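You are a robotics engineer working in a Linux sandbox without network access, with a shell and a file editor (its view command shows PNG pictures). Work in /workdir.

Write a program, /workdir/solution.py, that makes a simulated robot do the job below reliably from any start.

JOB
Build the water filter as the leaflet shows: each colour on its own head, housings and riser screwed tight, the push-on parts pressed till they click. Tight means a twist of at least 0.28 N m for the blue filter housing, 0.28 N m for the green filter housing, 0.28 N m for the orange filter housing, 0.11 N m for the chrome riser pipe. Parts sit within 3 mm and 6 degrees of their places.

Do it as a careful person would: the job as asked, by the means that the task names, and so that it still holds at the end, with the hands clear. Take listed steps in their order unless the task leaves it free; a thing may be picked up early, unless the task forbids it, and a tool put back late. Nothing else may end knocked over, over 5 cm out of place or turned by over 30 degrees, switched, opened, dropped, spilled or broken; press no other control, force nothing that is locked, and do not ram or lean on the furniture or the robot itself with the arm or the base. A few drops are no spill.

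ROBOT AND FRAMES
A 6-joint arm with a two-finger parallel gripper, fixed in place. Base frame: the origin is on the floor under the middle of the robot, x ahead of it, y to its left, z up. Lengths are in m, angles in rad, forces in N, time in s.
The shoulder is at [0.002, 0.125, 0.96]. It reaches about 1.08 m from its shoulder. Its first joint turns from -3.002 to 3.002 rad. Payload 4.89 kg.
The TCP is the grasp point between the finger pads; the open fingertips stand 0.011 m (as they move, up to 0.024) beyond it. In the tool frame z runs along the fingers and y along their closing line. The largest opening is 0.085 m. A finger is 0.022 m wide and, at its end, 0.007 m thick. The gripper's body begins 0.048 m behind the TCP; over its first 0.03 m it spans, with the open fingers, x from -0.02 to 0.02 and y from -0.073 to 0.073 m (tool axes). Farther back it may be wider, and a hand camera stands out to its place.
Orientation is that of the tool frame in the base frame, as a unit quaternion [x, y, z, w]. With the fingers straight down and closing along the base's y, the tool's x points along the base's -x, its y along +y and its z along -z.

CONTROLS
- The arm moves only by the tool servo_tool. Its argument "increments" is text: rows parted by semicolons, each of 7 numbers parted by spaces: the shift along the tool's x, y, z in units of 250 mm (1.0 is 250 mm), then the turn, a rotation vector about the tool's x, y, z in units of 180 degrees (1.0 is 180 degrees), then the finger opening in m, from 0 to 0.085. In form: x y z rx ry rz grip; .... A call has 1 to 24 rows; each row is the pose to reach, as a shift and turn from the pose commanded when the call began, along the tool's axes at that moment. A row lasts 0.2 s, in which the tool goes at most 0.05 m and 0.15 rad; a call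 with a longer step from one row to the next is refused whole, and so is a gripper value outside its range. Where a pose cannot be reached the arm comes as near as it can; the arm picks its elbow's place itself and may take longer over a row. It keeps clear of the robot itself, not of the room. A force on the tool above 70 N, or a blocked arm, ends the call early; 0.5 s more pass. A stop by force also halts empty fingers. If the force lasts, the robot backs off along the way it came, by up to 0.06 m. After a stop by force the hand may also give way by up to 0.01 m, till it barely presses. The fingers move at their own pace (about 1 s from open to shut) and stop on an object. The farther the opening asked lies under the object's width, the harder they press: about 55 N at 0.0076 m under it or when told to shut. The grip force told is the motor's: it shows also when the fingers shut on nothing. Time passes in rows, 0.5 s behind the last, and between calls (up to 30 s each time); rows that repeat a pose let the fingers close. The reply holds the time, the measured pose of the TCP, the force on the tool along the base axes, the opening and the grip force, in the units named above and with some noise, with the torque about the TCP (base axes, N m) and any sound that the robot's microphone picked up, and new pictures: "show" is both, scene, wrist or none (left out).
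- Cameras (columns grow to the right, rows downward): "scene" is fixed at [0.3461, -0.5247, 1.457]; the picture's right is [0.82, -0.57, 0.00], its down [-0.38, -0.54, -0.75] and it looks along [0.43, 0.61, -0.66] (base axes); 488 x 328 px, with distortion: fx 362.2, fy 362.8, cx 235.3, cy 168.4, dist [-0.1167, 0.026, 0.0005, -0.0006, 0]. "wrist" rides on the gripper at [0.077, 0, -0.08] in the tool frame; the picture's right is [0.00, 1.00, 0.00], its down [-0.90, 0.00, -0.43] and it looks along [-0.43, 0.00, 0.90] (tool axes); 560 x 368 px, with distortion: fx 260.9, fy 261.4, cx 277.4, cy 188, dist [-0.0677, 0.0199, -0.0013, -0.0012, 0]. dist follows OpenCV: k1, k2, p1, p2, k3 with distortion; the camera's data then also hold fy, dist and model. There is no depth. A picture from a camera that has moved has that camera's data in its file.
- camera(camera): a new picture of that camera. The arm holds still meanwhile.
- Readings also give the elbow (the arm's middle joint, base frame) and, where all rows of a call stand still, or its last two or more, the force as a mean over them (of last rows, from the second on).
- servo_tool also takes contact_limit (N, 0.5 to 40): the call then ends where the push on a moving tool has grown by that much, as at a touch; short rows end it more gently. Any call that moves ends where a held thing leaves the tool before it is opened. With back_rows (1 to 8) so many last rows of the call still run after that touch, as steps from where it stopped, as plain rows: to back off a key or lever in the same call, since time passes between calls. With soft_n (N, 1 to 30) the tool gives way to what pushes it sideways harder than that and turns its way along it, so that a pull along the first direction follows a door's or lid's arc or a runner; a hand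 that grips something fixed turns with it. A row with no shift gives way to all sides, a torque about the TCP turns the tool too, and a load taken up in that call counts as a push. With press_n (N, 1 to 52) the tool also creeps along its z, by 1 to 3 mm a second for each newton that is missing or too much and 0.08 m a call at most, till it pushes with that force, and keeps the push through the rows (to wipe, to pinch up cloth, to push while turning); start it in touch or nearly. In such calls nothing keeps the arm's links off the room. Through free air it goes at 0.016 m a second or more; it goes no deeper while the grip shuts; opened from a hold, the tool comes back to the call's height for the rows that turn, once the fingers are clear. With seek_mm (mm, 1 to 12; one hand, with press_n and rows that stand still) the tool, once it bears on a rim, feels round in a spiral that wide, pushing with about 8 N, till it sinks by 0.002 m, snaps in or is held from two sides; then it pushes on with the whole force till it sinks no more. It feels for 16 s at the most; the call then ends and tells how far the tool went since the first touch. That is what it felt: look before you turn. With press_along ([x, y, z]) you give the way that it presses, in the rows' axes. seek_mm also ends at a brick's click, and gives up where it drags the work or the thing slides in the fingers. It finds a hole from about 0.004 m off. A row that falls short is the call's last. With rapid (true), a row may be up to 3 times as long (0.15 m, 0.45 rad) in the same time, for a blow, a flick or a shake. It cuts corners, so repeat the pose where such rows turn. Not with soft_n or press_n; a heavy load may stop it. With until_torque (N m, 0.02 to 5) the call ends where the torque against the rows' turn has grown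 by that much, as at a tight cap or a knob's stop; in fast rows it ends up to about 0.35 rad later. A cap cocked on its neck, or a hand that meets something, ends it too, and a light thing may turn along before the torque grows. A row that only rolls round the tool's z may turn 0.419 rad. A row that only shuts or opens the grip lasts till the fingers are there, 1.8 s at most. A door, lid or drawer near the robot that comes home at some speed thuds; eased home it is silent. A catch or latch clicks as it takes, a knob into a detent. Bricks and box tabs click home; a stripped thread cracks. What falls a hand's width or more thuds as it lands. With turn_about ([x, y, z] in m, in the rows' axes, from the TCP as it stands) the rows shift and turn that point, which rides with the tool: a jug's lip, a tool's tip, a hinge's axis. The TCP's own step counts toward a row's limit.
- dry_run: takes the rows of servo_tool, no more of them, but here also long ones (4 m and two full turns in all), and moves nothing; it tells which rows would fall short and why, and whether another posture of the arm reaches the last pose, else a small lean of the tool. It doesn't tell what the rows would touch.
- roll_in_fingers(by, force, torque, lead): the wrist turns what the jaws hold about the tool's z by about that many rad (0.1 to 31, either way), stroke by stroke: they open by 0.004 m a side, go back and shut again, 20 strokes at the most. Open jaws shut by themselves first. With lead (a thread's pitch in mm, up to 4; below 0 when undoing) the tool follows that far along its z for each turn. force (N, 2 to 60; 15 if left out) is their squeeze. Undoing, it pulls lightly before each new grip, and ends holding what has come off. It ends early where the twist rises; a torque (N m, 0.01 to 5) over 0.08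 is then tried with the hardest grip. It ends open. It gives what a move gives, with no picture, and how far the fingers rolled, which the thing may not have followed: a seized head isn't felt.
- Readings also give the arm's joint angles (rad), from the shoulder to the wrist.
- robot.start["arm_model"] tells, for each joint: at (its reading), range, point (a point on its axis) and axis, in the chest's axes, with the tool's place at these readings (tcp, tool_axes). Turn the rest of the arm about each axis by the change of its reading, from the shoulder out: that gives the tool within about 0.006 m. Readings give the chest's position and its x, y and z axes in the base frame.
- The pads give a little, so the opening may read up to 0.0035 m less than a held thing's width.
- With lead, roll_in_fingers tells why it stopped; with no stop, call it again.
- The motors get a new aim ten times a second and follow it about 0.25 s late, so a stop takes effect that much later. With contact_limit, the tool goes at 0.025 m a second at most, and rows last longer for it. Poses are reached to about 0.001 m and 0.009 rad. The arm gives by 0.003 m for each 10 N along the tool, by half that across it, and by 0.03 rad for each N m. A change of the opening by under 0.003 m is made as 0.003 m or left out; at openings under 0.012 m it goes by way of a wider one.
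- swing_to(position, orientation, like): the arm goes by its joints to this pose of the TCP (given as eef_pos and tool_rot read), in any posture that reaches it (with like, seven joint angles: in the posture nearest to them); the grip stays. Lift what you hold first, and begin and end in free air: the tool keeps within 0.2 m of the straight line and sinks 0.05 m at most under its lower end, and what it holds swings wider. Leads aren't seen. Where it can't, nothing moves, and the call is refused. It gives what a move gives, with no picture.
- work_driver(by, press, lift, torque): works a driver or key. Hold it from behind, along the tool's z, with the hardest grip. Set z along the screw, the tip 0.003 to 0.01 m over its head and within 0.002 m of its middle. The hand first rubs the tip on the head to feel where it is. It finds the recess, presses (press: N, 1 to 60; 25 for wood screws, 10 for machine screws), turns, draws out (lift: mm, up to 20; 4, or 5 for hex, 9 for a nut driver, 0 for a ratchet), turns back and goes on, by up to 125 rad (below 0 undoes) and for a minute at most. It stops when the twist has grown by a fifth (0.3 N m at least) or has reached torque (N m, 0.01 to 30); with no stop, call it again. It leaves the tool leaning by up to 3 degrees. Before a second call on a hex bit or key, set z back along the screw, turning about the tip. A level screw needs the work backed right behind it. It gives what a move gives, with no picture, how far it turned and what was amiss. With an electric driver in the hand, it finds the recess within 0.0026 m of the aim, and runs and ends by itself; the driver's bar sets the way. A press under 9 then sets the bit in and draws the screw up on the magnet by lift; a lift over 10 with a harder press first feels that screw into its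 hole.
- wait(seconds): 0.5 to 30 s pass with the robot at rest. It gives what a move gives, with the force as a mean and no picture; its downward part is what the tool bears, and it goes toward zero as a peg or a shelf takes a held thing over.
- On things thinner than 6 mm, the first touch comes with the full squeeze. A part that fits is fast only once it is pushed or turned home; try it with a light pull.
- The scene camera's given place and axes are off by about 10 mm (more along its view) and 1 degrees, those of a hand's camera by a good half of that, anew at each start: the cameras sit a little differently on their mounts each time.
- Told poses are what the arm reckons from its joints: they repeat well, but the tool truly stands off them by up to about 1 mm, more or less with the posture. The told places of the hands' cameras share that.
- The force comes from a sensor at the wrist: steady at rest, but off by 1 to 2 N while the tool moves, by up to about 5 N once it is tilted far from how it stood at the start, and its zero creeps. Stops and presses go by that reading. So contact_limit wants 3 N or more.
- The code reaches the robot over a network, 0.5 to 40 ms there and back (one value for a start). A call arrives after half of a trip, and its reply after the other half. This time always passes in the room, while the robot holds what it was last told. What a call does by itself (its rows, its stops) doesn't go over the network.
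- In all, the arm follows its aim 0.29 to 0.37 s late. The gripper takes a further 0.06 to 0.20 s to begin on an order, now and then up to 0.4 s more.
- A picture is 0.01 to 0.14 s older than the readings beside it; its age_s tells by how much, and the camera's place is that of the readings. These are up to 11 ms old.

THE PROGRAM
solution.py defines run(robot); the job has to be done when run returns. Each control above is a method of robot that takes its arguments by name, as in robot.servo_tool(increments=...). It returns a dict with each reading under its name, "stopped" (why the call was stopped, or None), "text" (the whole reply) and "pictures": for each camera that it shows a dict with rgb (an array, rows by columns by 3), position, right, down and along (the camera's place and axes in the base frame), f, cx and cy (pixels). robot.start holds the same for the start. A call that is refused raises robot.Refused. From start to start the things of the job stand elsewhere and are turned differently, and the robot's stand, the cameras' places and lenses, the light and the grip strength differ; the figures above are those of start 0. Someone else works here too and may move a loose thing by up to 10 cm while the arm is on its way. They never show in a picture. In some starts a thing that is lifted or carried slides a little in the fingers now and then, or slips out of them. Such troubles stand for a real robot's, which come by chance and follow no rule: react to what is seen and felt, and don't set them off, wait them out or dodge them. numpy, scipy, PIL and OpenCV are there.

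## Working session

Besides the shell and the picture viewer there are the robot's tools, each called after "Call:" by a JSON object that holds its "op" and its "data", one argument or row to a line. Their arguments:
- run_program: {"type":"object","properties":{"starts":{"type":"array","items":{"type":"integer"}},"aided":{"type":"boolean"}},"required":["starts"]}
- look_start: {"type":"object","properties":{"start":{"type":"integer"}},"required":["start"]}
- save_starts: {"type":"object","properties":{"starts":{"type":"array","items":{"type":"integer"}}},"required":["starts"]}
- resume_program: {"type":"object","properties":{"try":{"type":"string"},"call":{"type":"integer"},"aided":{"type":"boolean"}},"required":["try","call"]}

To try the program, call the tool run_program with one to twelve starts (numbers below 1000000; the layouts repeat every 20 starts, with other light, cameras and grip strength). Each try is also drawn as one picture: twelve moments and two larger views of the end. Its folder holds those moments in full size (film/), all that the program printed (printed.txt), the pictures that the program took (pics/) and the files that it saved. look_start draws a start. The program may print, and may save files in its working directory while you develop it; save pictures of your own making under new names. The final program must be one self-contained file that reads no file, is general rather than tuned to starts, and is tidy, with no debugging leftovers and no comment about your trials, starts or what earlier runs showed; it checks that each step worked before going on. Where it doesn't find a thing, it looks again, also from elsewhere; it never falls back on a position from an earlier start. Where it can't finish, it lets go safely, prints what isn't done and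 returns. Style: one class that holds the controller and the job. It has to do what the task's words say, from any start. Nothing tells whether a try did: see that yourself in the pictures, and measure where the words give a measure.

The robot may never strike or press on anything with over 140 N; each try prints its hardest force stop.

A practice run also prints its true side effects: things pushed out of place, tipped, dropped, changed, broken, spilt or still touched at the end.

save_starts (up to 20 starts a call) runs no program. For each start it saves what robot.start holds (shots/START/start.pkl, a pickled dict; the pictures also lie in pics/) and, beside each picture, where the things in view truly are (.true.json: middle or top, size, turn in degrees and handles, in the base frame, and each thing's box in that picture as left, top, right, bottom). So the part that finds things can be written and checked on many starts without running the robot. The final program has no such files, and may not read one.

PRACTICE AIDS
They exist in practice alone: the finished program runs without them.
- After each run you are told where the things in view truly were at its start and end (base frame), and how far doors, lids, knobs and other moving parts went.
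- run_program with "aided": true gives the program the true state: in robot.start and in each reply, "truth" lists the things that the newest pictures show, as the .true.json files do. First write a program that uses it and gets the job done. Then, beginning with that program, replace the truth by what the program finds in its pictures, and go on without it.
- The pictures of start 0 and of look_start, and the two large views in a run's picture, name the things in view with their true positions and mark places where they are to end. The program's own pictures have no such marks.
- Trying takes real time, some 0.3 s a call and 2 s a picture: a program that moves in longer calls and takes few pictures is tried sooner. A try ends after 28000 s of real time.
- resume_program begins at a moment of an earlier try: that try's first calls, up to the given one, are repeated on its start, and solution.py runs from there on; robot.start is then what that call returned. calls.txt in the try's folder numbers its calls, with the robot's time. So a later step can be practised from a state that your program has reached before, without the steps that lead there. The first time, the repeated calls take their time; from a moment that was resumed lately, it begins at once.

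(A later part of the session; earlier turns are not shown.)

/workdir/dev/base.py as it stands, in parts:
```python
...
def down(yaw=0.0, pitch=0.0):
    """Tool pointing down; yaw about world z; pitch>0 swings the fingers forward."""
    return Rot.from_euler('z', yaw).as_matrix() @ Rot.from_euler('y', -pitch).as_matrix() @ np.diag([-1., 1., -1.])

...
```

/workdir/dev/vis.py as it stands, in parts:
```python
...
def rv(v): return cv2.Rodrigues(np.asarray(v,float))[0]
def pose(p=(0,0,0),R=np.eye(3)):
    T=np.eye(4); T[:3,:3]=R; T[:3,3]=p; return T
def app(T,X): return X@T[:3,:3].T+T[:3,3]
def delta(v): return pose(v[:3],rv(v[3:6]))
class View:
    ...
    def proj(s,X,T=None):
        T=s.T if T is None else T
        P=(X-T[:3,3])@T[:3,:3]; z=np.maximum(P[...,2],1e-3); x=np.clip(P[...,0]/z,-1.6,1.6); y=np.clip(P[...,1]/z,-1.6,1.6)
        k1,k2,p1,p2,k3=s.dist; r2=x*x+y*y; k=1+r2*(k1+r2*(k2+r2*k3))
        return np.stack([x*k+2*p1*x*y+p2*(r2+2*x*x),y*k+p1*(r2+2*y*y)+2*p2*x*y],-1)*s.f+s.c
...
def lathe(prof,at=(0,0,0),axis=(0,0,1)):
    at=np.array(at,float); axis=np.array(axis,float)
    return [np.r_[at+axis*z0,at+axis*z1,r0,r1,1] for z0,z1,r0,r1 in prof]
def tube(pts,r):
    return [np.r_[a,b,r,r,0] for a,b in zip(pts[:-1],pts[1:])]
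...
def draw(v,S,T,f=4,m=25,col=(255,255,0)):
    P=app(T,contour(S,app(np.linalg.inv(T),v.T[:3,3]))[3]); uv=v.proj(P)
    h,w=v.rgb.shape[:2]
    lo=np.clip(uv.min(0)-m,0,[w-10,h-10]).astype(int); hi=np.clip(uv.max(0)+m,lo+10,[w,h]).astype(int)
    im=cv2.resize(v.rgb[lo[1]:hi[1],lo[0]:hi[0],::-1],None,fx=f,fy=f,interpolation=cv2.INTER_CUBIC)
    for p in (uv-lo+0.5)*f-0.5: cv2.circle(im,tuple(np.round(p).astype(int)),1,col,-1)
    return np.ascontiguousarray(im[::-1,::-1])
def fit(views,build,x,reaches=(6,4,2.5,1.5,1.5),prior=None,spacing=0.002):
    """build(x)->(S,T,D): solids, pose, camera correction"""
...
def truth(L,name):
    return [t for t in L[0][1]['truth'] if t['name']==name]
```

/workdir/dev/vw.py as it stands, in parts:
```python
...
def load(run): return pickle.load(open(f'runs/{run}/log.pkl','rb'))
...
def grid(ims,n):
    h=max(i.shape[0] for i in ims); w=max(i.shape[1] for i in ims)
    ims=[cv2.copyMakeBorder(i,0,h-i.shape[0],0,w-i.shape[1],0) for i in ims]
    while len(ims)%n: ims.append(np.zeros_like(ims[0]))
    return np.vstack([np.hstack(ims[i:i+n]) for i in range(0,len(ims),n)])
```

View /workdir/v/a.png

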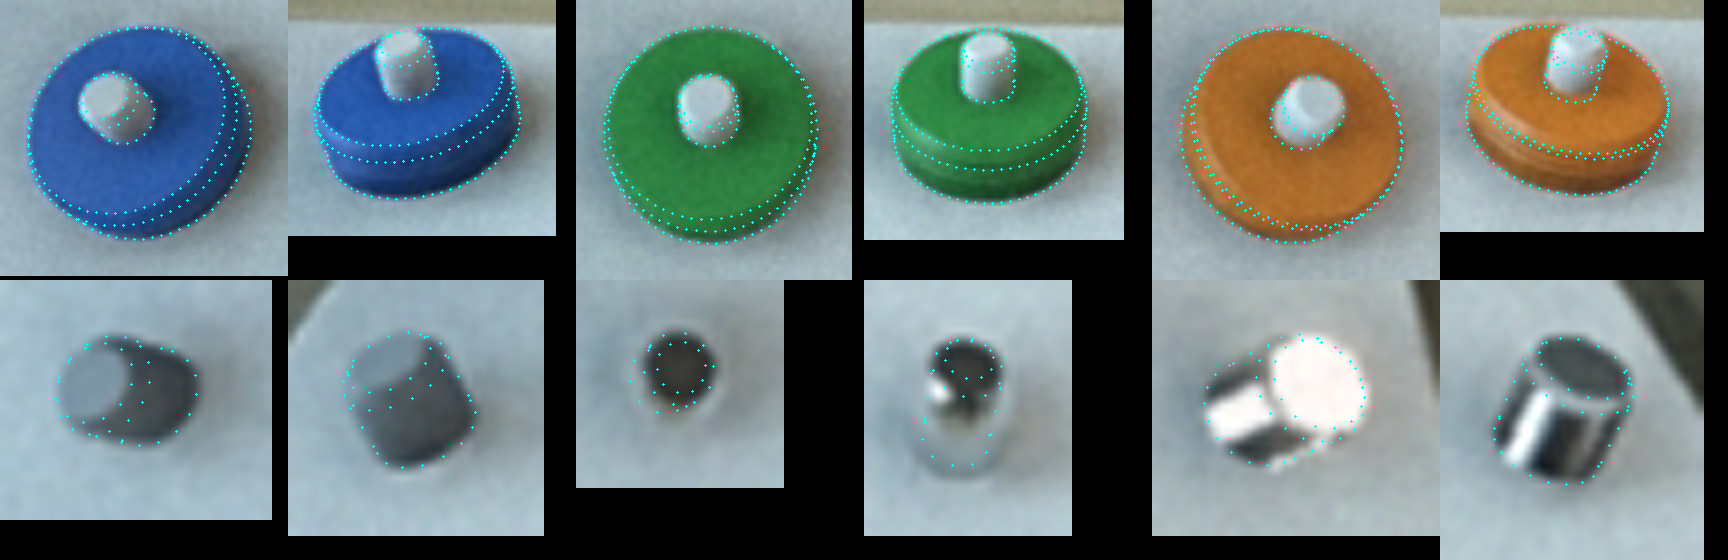

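```bash
cd /workdir; cat > dev/t3.py <<'E'
import sys; sys.path.insert(0,'dev')
from vis import *; from vw import grid,load
np.set_printoptions(suppress=True,linewidth=200)
ims=[]
def views(s,names):
    L=load(f'005_start{s}'); y=pickle.load(open(f'dev/cal{s}.pkl','rb')); D=delta(y[4:10])
    V=[View(r) for n,r in L if any(k in n for k in names)]
    for v in V: v.T=v.told@D
    return L,V,D,y
if __name__=='__main__':
  for s,name,key in [(0,'chrome swivel spout','spout'),(1,'chrome swivel spout','spout'),(3,'grey inlet elbow','elbow'),(1,'grey inlet elbow','elbow'),(9,'grey inlet elbow','elbow'),(1,'chrome riser pipe','spout')]:
    L,V,D,y=views(s,[key]); t=truth(L,name)[0]
    for v in V:
        uv=v.proj(np.array(t['centre'])).astype(int); m=22 if key=='elbow' else 55; 
        im=cv2.getRectSubPix(v.rgb[...,::-1].copy(),(2*m,2*m),tuple(map(float,uv)))
        ims.append(cv2.resize(im,(320,320),interpolation=cv2.INTER_CUBIC)[::-1,::-1])
  cv2.imwrite('v/a.png',grid(ims,6))
E
python3 dev/t3.py
```

```text
(no output)
```

View /workdir/v/a.png

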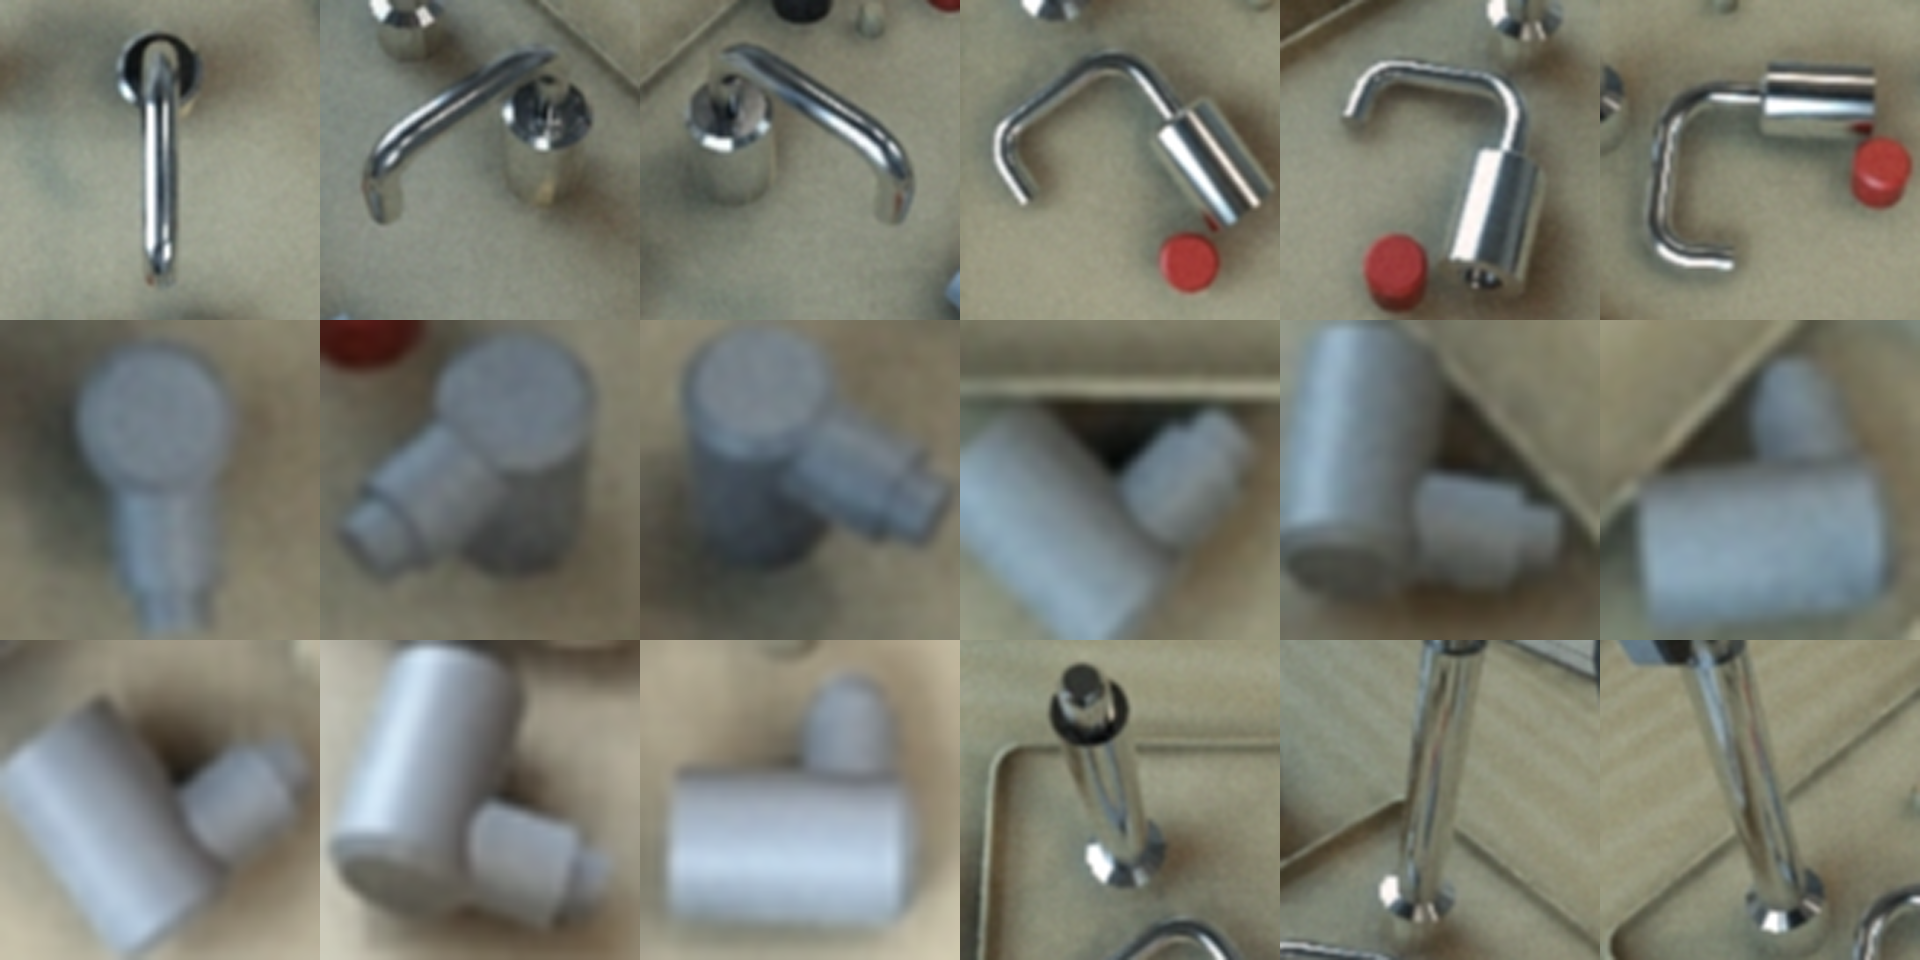

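```bash
cd /workdir; cat > dev/t4.py <<'E'
import sys; sys.path.insert(0,'dev')
from t3 import *
def spout(g):
    r,h,rt,z1,y1,z2,y2,z3,y3,b=g
    pts=np.array([[0,0,h],[0,0,z1-b],[0,-0.3*b,z1-0.3*b],[0,-b,z1],[0,-y1,z2],[0,-y2+0.002,z2-0.004],[0,-y2,z2-0.011],[0,-y3,z3]])
    return np.array(lathe([(0,h-.002,r,r),(h-.002,h,r,r-.002)])+tube(pts,rt))
def elbow(g):
    r,h,za,r1,l1,r2,l2=g
    return np.array(lathe([(0,h-.0015,r,r),(h-.0015,h,r,r-.001)])+lathe([(0,l1,r1,r1),(l1,l2,r2,r2)],(0,0,za),(0,-1,0)))
GS=np.array([12.5,36,4.5,67,45,66,55,42,55,10])/1000; GE=np.array([9.5,30,22,6,20,4,24.5])/1000
for s,name,key,mk,g,c in [(1,'chrome swivel spout','spout',spout,GS,(0,-.0235,.036)),(9,'chrome swivel spout','spout',spout,GS,(0,-.0235,.036)),(6,'chrome swivel spout','spout',spout,GS,(0,-.0235,.036)),(3,'chrome swivel spout','spout',spout,GS,(0,-.0235,.036)),(1,'grey inlet elbow','elbow',elbow,GE,(0,-.0075,.015)),(9,'grey inlet elbow','elbow',elbow,GE,(0,-.0075,.015)),(0,'grey inlet elbow','elbow',elbow,GE,(0,-.0075,.015)),(2,'grey inlet elbow','elbow',elbow,GE,(0,-.0075,.015))]:
    L,V,D,y=views(s,['spout','elbow']); t=truth(L,name)[0]
    V=V[:3] if key=='spout' else V[3:]
    best=[]
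    for k in range(4):
        for sg in (1,-1):
            R=rv([0,0,np.radians(t['yaw']+90*k)])@rv([0,np.pi/2,0])@rv([0,0,(0 if sg>0 else np.pi)])
            T0=pose(np.array(t['centre'])-R@c,R)
            x,m,fr=fit(V,lambda x:(mk(g),T0@delta(x),D),np.zeros(6),prior=[.003]*3+[.05,.05,.3]); best.append((fr,k,sg,T0@delta(x)))
    fr,k,sg,T0=max(best,key=lambda b:b[0])
    x,m,fr=fit(V,lambda x:(mk(x[6:]),T0@delta(x),D),np.r_[np.zeros(6),g],prior=[.003]*3+[.05,.05,.3]+[.002]*len(g),reaches=(4,3,3,2,2,1.5),spacing=.001)
    T=T0@delta(x)
    print(s,key,k,sg,np.round(x[6:]*1000,1),'%.2f %.2f'%(m,fr),np.round(1000*(app(T,np.array(c))-t['centre']),1),np.round(np.degrees(np.arcsin(T[2,1:3])),1),np.round(T[2,3],4))
    ims.append(draw(V[0],mk(x[6:]),T,f=4 if key=='spout' else 9,m=5))
cv2.imwrite('v/a.png',grid(ims,4))
E
python3 dev/t4.py
```

```text
1 spout 3 -1 [12.4 36.2  2.7 64.5 45.3 63.8 54.7 42.  54.4 10.9] 0.37 0.59 [-0.6  1.4  0.6] [7.1 0.7] 0.748
9 spout 3 -1 [10.7 36.   2.8 66.7 43.9 66.5 53.8 42.  54.3 12.2] 0.33 0.69 [ 1.6 -1.2  1.4] [ 7.2 -1.5] 0.7504
6 spout 3 -1 [12.2 36.2  3.  66.4 44.4 65.4 55.9 42.  55.7  9.9] 0.35 0.60 [ 1.6 -0.7 -1.6] [10.8  0.2] 0.7477
3 spout 1 -1 [12.3 36.   2.7 65.3 46.  64.9 57.1 42.3 53.9 11.9] 0.35 0.50 [-2.3 -1.1 -1.4] [ 2.  -0.6] 0.7488
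1 elbow 3 -1 [ 9.3 29.8 21.9  6.3 19.9  4.1 24.7] 0.28 0.56 [-1.1  1.5 -0.2] [8.1 0.5] 0.7458
9 elbow 3 -1 [ 9.3 29.8 20.8  4.9 20.4  3.5 24.9] 0.25 0.60 [ 0.7 -0.6 -0.1] [4. 1.] 0.7451
0 elbow 3 -1 [ 9.5 29.9 23.   6.1 20.   3.6 25.2] 0.28 0.47 [ 1.5  0.2 -0.4] [ 7.7 -0.6] 0.7457
2 elbow 3 -1 [ 9.3 29.9 21.2  5.1 20.7  2.9 25.3] 0.29 0.66 [-1.5 -0.  -0.2] [ 4.6 -0.1] 0.7454
```

View /workdir/v/a.png

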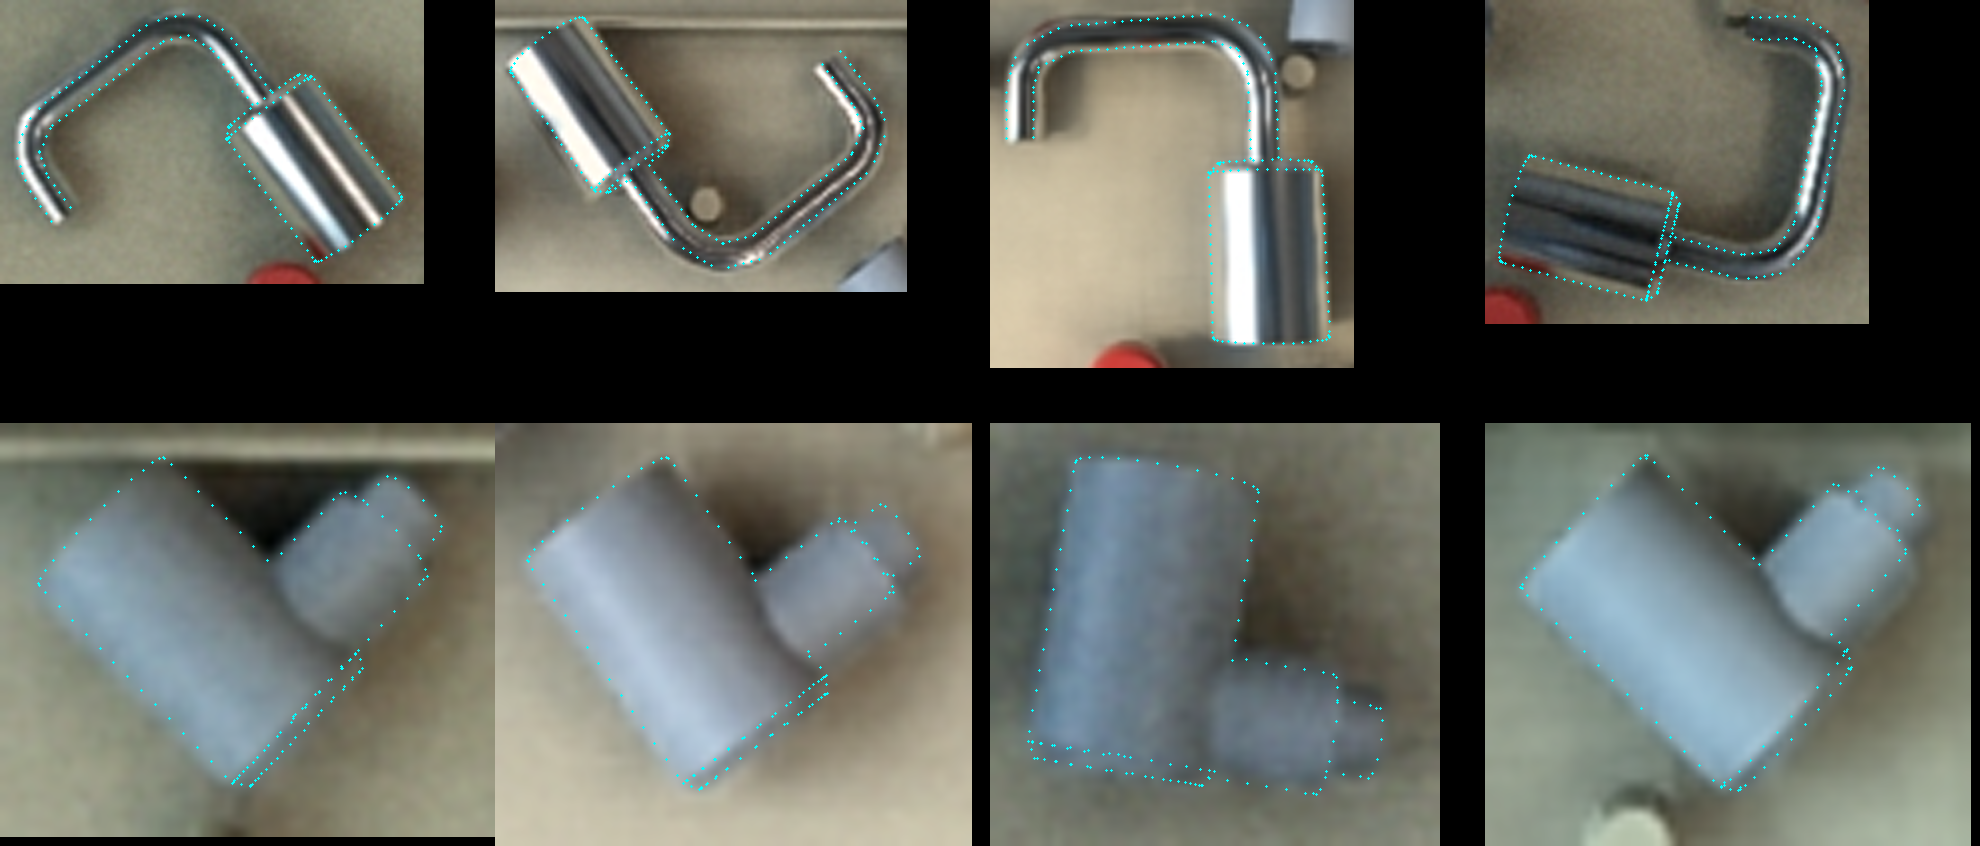

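```bash
cd /workdir; cat > dev/t5.py <<'E'
import sys; sys.path.insert(0,'dev')
from t3 import *
def cart(g):
    r,h,a,b,rm=g
    return np.array(lathe([(0,a,r,r),(a,b,rm,rm),(b,h-.0015,r,r),(h-.0015,h,r,r-.0015)]))
def hous(g):
    r,a,b,c,d,r2,r3,rp,h=g
    return np.array(lathe([(0,a,r,r),(b,c,r2,r2),(c,d,r2,r3),(d,h-.001,rp,rp),(h-.001,h,rp,rp-.001)]))
def cap(g):
    r,h=g
    return np.array(lathe([(0,h-.001,r,r),(h-.001,h,r,r-.001)]))
def ring(g):
    r,ri,h=g
    return np.array(lathe([(h,h+.0002,r,r),(h+.001,h+.0012,ri,ri)]))
def riser(g):
    r,a,b,r2,c,rp,h=g
    return np.array(lathe([(a-.0002,a,r,r),(a,b,r,r2),(c-.0002,c,r2,r2),(h-.0002,h,rp,rp)]))
for s,name,keys,mk,g,hc in [(s,'mineral cartridge',['hous','sedi'],cart,[17.5,78,11,67,17],.039) for s in(1,3)]+[(s,'green filter housing',['hous','sedi'],hous,[27,20,90,101,104,27,24,4,113],.0565) for s in(1,3,2)]+[(s,'red vent cap',['fit','elbow'],cap,[9,15],.0075) for s in(3,9)]+[(0,'knob',['fit','elbow','spout'],cap,[12,22],.011),(4,'knob',['fit','elbow','spout'],cap,[12,22],.011)]+[(s,'black sealing ring',['fit'],ring,[27,23,2],.002) for s in(1,9)]+[(s,'chrome riser pipe',['fit','spout'],riser,[13,18,21,8.5,120,4,130],.065) for s in(1,9,3)]:
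    L,V,D,y=views(s,keys); t=truth(L,name)[0] if name!='knob' else {'centre':{0:[.868,-.18,.747],4:[.665,-.338,.747]}[s]}
    T0=pose(np.array(t['centre'])-[0,0,hc]); g=np.array(g)/1000
    x,m,fr=fit(V,lambda x:(mk(x[2:]),T0@pose([x[0],x[1],0]),D),np.r_[0,0,g],prior=[.003]*2+[.003]*len(g),reaches=(4,3,3,2,2,1.5),spacing=.0015)
    print(s,name,np.round(x*1000,1),'%.2f %.2f'%(m,fr))
    im=draw(V[-1 if mk in(cart,hous) else 1],mk(x[2:]),T0@pose([x[0],x[1],0]),f=6,m=8); k=450/max(im.shape); ims.append(cv2.resize(im,None,fx=k,fy=k,interpolation=cv2.INTER_AREA))
cv2.imwrite('v/a.png',grid(ims,5))
# tray orthophotos
o=[]
for s,key,k,c,yaw in [(2,'fit',1,(.692,-.055),-90),(1,'hous',1,(.64,.48),-81)]:
    L,V,D,y=views(s,[key])
    for v,z in ((V[0],.744),(V[1],.744)):
        g=np.mgrid[-.15:.15:.0005,-.15:.15:.0005]; X=app(pose([*c,z],rv([0,0,np.radians(yaw)])),np.stack([g[1],-g[0],0*g[0]],-1))
        im=cv2.remap(v.rgb[...,::-1].copy(),v.proj(X).astype(np.float32),None,cv2.INTER_CUBIC)
        for i in range(0,600,40): im[i,::6]=255; im[::6,i+20]=255
        o.append(im)
cv2.imwrite('v/b.png',grid(o,2))
E
python3 dev/t5.py
```

```text
1 mineral cartridge [-1.1  1.6 17.4 78.5 13.3 68.  17. ] 0.45 0.58
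3 mineral cartridge [-0.9 -1.1 17.5 78.9 14.9 68.7 17.3] 0.37 0.57
1 green filter housing [ -0.8   1.4  27.1  21.9  92.  101.6 104.9  26.8  24.1   3.8 113.8] 0.34 0.60
3 green filter housing [ -1.4  -1.7  25.7  19.1  91.9 101.7 105.   26.7  24.    4.8 112.7] 0.39 0.54
2 green filter housing [ -0.8  -0.5  27.2  22.5  93.3 102.8 106.1  26.9  24.1   4.  114.7] 0.39 0.60
3 red vent cap [-1.6 -0.7  8.8 15. ] 0.45 0.62
9 red vent cap [ 0.6 -0.5  8.7 15.3] 0.37 0.70
0 knob [ 1.9 -0.1 11.7 21.2] 0.30 0.70
4 knob [ 0.4 -0.5 11.5 21.1] 0.44 0.64
1 black sealing ring [-0.8  1.1 27.2 21.8  2.3] 0.32 0.88
9 black sealing ring [ 0.5 -0.4 27.3 21.8  2.7] 0.28 0.88
1 chrome riser pipe [ -0.5   1.9  12.8  18.9  22.1   7.9 118.3   3.2 130.5] 0.29 0.64
9 chrome riser pipe [  0.6  -0.5  12.8  19.   22.1   7.9 118.2   3.4 130.1] 0.23 0.74
3 chrome riser pipe [ -1.3  -1.1  12.8  18.6  22.1   8.  117.9   3.4 130. ] 0.30 0.66
```

View /workdir/v/a.png

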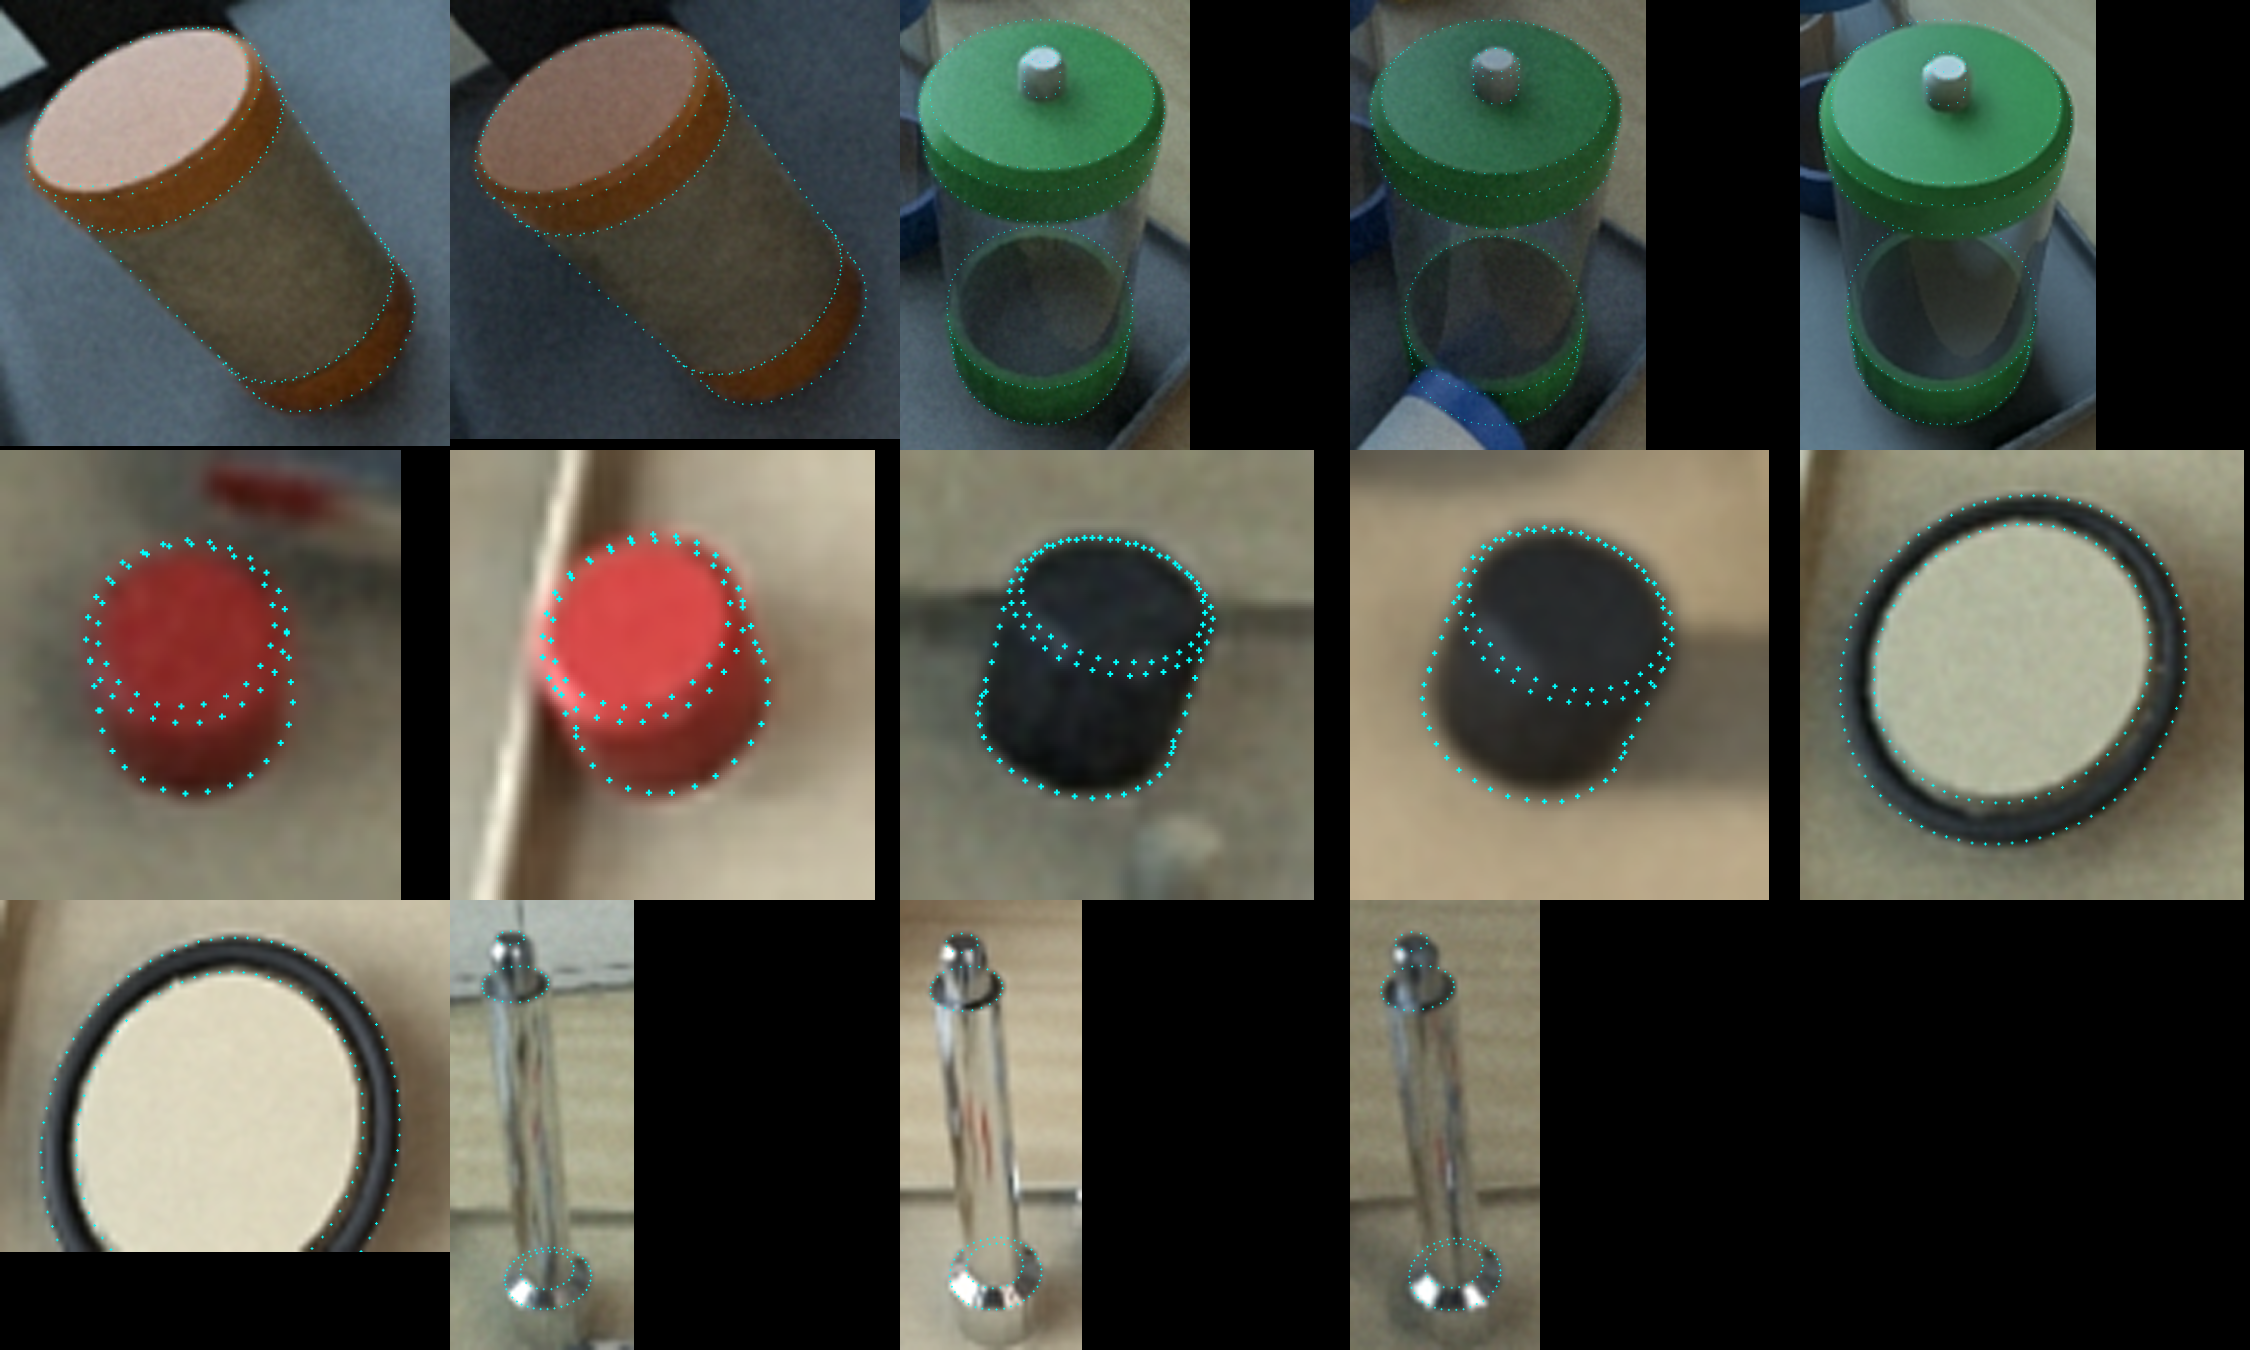

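View /workdir/v/b.png

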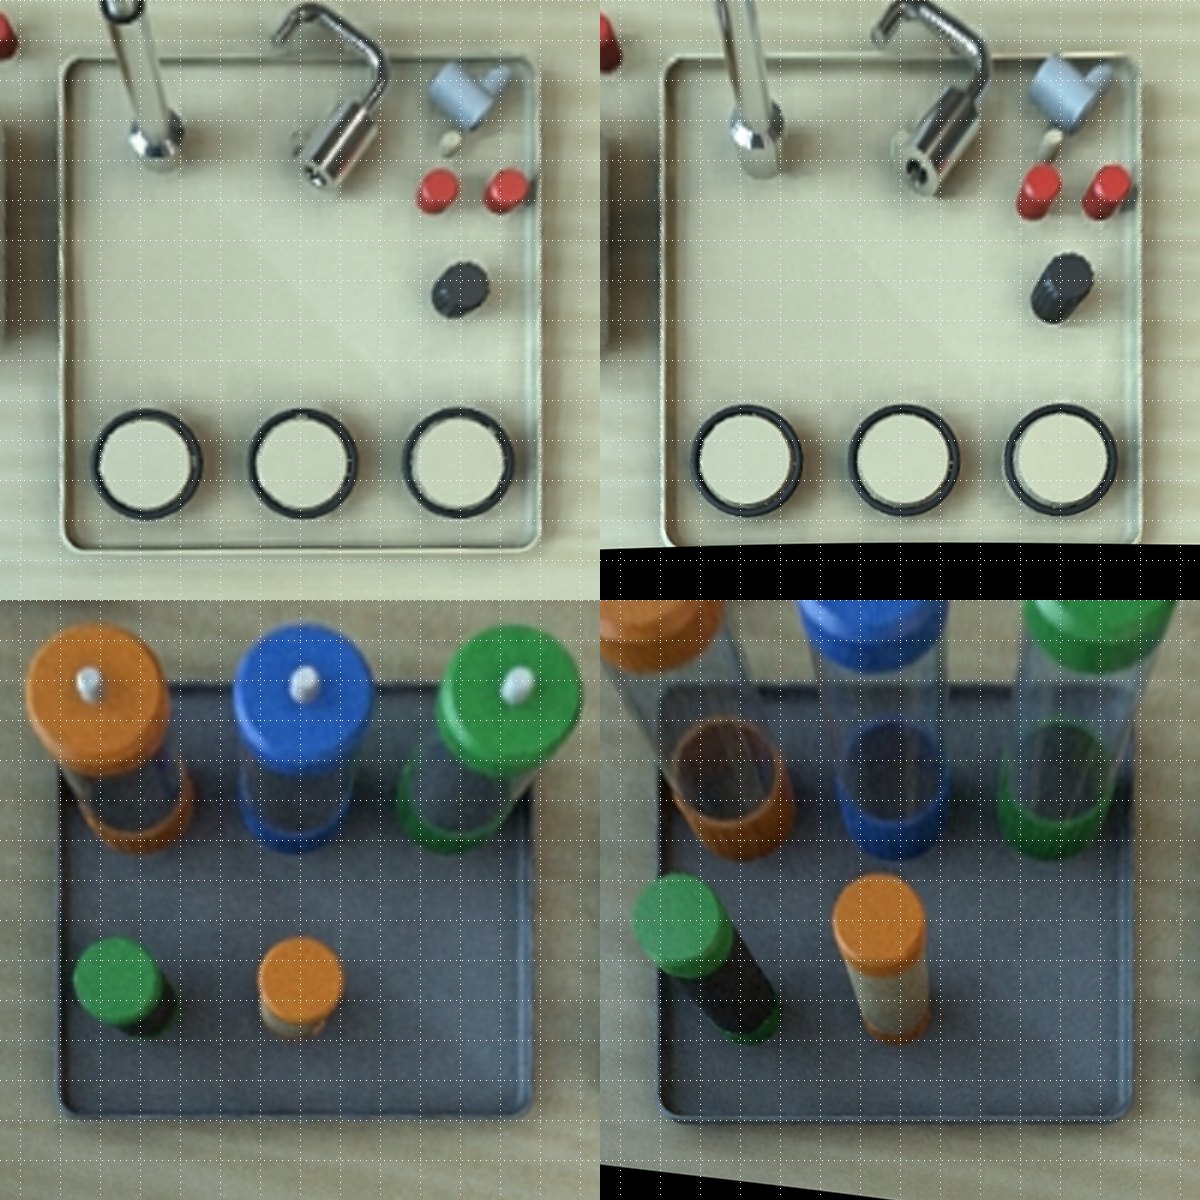

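```bash
cd /workdir
cat > dev/ex.py <<'E'
import sys; sys.path.insert(0,'/workdir/dev')
from base import down,Kin
from vis import *
np.set_printoptions(suppress=True,linewidth=200,precision=4)
def tip(w): return .011+np.sqrt(.0567**2-(.037-(.085-w)/2)**2)-.043
mm=lambda a:np.array(a)/1000
M={'cart':lathe(mm([(0,14,17.5,17.5),(14,68,17,17),(68,76.5,17.5,17.5),(76.5,78,17.5,16)])),
 'hous':lathe(mm([(0,22,27.3,27.3),(92,102,26.8,26.8),(102,105,26.8,24),(105,112,4.5,4.5),(112,113,4.5,3.5)])),
 'cap':lathe(mm([(0,14,9,9),(14,15,9,8)])),'knob':lathe(mm([(0,20,11.8,11.8),(20,21,11.8,10.8)])),
 'ring':lathe(mm([(1.9,2.1,27.2,27.2)])),
 'riser':lathe(mm([(18.8,19,12.8,12.8),(19,22,12.8,8),(117.8,118,8,8),(129.8,130,3.4,3.4)])),
 'elbow':lathe(mm([(0,28.5,9.5,9.5),(28.5,30,9.5,8.5)]))+lathe(mm([(0,20,6.4,6.4),(20,25,4,4)]),(0,0,.0225),(0,-1,0)),
 'spout':lathe(mm([(0,34,12.5,12.5),(34,36,12.5,10.5)]))+tube(mm([[0,0,36],[0,0,54],[0,-3.7,63],[0,-12,66.5],[0,-44,66.5],[0,-52,63],[0,-55,55],[0,-55,42]]),.003)}
M={k:np.array(v) for k,v in M.items()}
class X:
    def __init__(s,robot,start):
        s.robot=robot; s.r=robot.start; s.grip=0.085; s.log=[]
        y=pickle.load(open(f'/workdir/dev/cal{start}.pkl','rb')); s.D=delta(y[4:10]); s.B=pose(y[:3],rv([0,0,y[3]]))
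        s.tr=pickle.load(open(f'/workdir/runs/005_start{start}/log.pkl','rb'))[0][1]['truth']
    @property
    def T(s): return pose(s.r['eef_pos'],Rot.from_quat(s.r['tool_rot']).as_matrix())
    def call(s,name,**kw):
        s.r=getattr(s.robot,name)(**kw); return s.r
    def say(s,tag):
        r=s.r; extra=[l for l in r['text'].split('\n') if l.split(':')[0] not in('clock','eef_pos','tool_rot','force','moment','opening','finger_force','joint angles','elbow','chest position','chest axes',"joints allow a turn about the tool's z of")]
        print(tag,'t',r['clock'],r['eef_pos'],'F',r['force'],'M',r['moment'],'w',r['opening'],r['finger_force'],'|',' / '.join(extra))
    def rel(s,rows,**kw):
        return s.call('servo_tool',increments='; '.join(' '.join('%.6f'%v for v in [*(np.array(r[:3])/.25),*(np.array(r[3:6])/np.pi),s.grip]) for r in rows),**kw)
    def move(s,p,R=None,step=.045,hold=1,**kw):
        while True:
            T=s.T; d=T[:3,:3].T@(np.array(p)-T[:3,3]); w=np.zeros(3) if R is None else cv2.Rodrigues(T[:3,:3].T@R)[0].ravel()
            n=max(1,int(np.ceil(max(np.linalg.norm(d)/step,np.linalg.norm(w)/.13))))
            rows=[np.r_[d,w]*min(1,i/n) for i in range(1,n+1+hold)]
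            s.rel(rows[:24],**kw)
            if s.r['stopped'] or n<=24: return s.r
    def fine(s,p,R):
        s.move(p,R)
        for i in range(3):
            e=s.T[:3,3]-p; w=cv2.Rodrigues(s.T[:3,:3].T@R)[0].ravel()
            if np.linalg.norm(e)<.0002 and np.linalg.norm(w)<.003: break
            print('  corr',e*1000,w); s.move(p,R)
    def by(s,d,**kw): return s.move(s.T[:3,3]+d,**kw)
    def g(s,w,n=1): s.grip=w; return s.rel([np.zeros(6)]*n)
    def look(s,name=''):
        r=s.robot.camera(camera='wrist'); s.log.append((name,{**s.r,**r})); v=View(r); v.T=v.told@s.D; s.now=r.get('truth'); pickle.dump(s.log,open('log.pkl','wb')); return v
    def near(s,name,p=None):
        c=[t for t in s.now if name in t['name']]
        if p is not None: c.sort(key=lambda t:np.linalg.norm(np.array(t['centre'])-p))
        return {k:c[0][k] for k in('centre','yaw','tilt','foot_top_z')} if c else None
    def locate(s,kind,T0,V,prior=(.003,.003,.0005,1e-4,1e-4,1e-4)):
        x,m,fr=fit(V,lambda x:(M[kind],T0@delta(x),s.D),np.zeros(6),prior=prior); print('fit',kind,x*1000,'%.2f %.2f'%(m,fr)); return T0@delta(x)
    def pick(s,kind,p,zt,w,squeeze,opening,R=down()):
        s.grip=opening; s.move([*s.T[:2,3],1.0]); s.move([p[0],p[1],1.0],R); s.move([p[0],p[1],zt+tip(w)+.06],R)
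        P=s.locate(kind,pose(p),[s.look('pre')]); g=np.r_[P[:2,3],zt+tip(w)]
        s.fine(g+[0,0,.03],R); s.move(g,R,contact_limit=6); s.say('down'); s.g(squeeze,3); s.say('grip')
        H=np.linalg.inv(s.T)@P
        s.by([0,0,.03],step=.01); s.move([*s.T[:2,3],1.0]); s.say('lift')
        return H
    def hover(s,kind,H,G,h,R=down()):
        p=G-R@H[:3,3]+[0,0,h]; s.move([*p[:2],1.0],R); s.fine(p,R); v=s.look('hover')
        P=s.locate(kind,s.T@H,[v],prior=(.002,.002,.0005,.003,.003,1e-4)); H=np.linalg.inv(s.T)@P
        s.fine(G-R@H[:3,3]+[0,0,h],R); s.say('hover'); return H
    def probe(s,H,G,n,dz=.001,fmax=45):
        f0=np.array(s.r['force'])
        for i in range(n):
            s.rel([[0,0,dz,0,0,0]]*3); 
            print('   ',np.round(1000*((s.T@H)[:3,3]-G),1),np.round(np.array(s.r['force'])-f0,1),s.r.get('sound',''),s.r['stopped'] or '')
            if 'sound' in s.r['text'] or 'click' in s.r['text']: s.say('SOUND')
            if abs(s.r['force'][2]-f0[2])>fmax: break
E
cat > solution.py <<'E'
import sys; sys.path.insert(0,'/workdir/dev')
from ex import *
def run(robot):
    x=X(robot,0)
    H=x.pick('knob',[.870,-.18,.736],.7455,.024,0.0,.04)
    G=app(x.B,mm([33,-41,0])); H=x.hover('knob',H,G,.016)
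    x.probe(H,G,32); x.look('pressed'); x.g(.04); x.say('open'); x.by([0,0,.06]); x.look('after'); print(x.near('knob'))
    H=x.pick('ring',[.681,-.110,.748],.744,.054,0.050,.066)
    G=app(x.B,mm([-9,16,0])); H=x.hover('ring',H,G,.022); print(x.near('ring',G))
    x.probe(H,G,20,fmax=12); x.look('pressed'); x.g(.066); x.say('open'); x.by([0,0,.06]); x.look('after'); print(x.near('ring',G))
E
```

```text
(no output)
```

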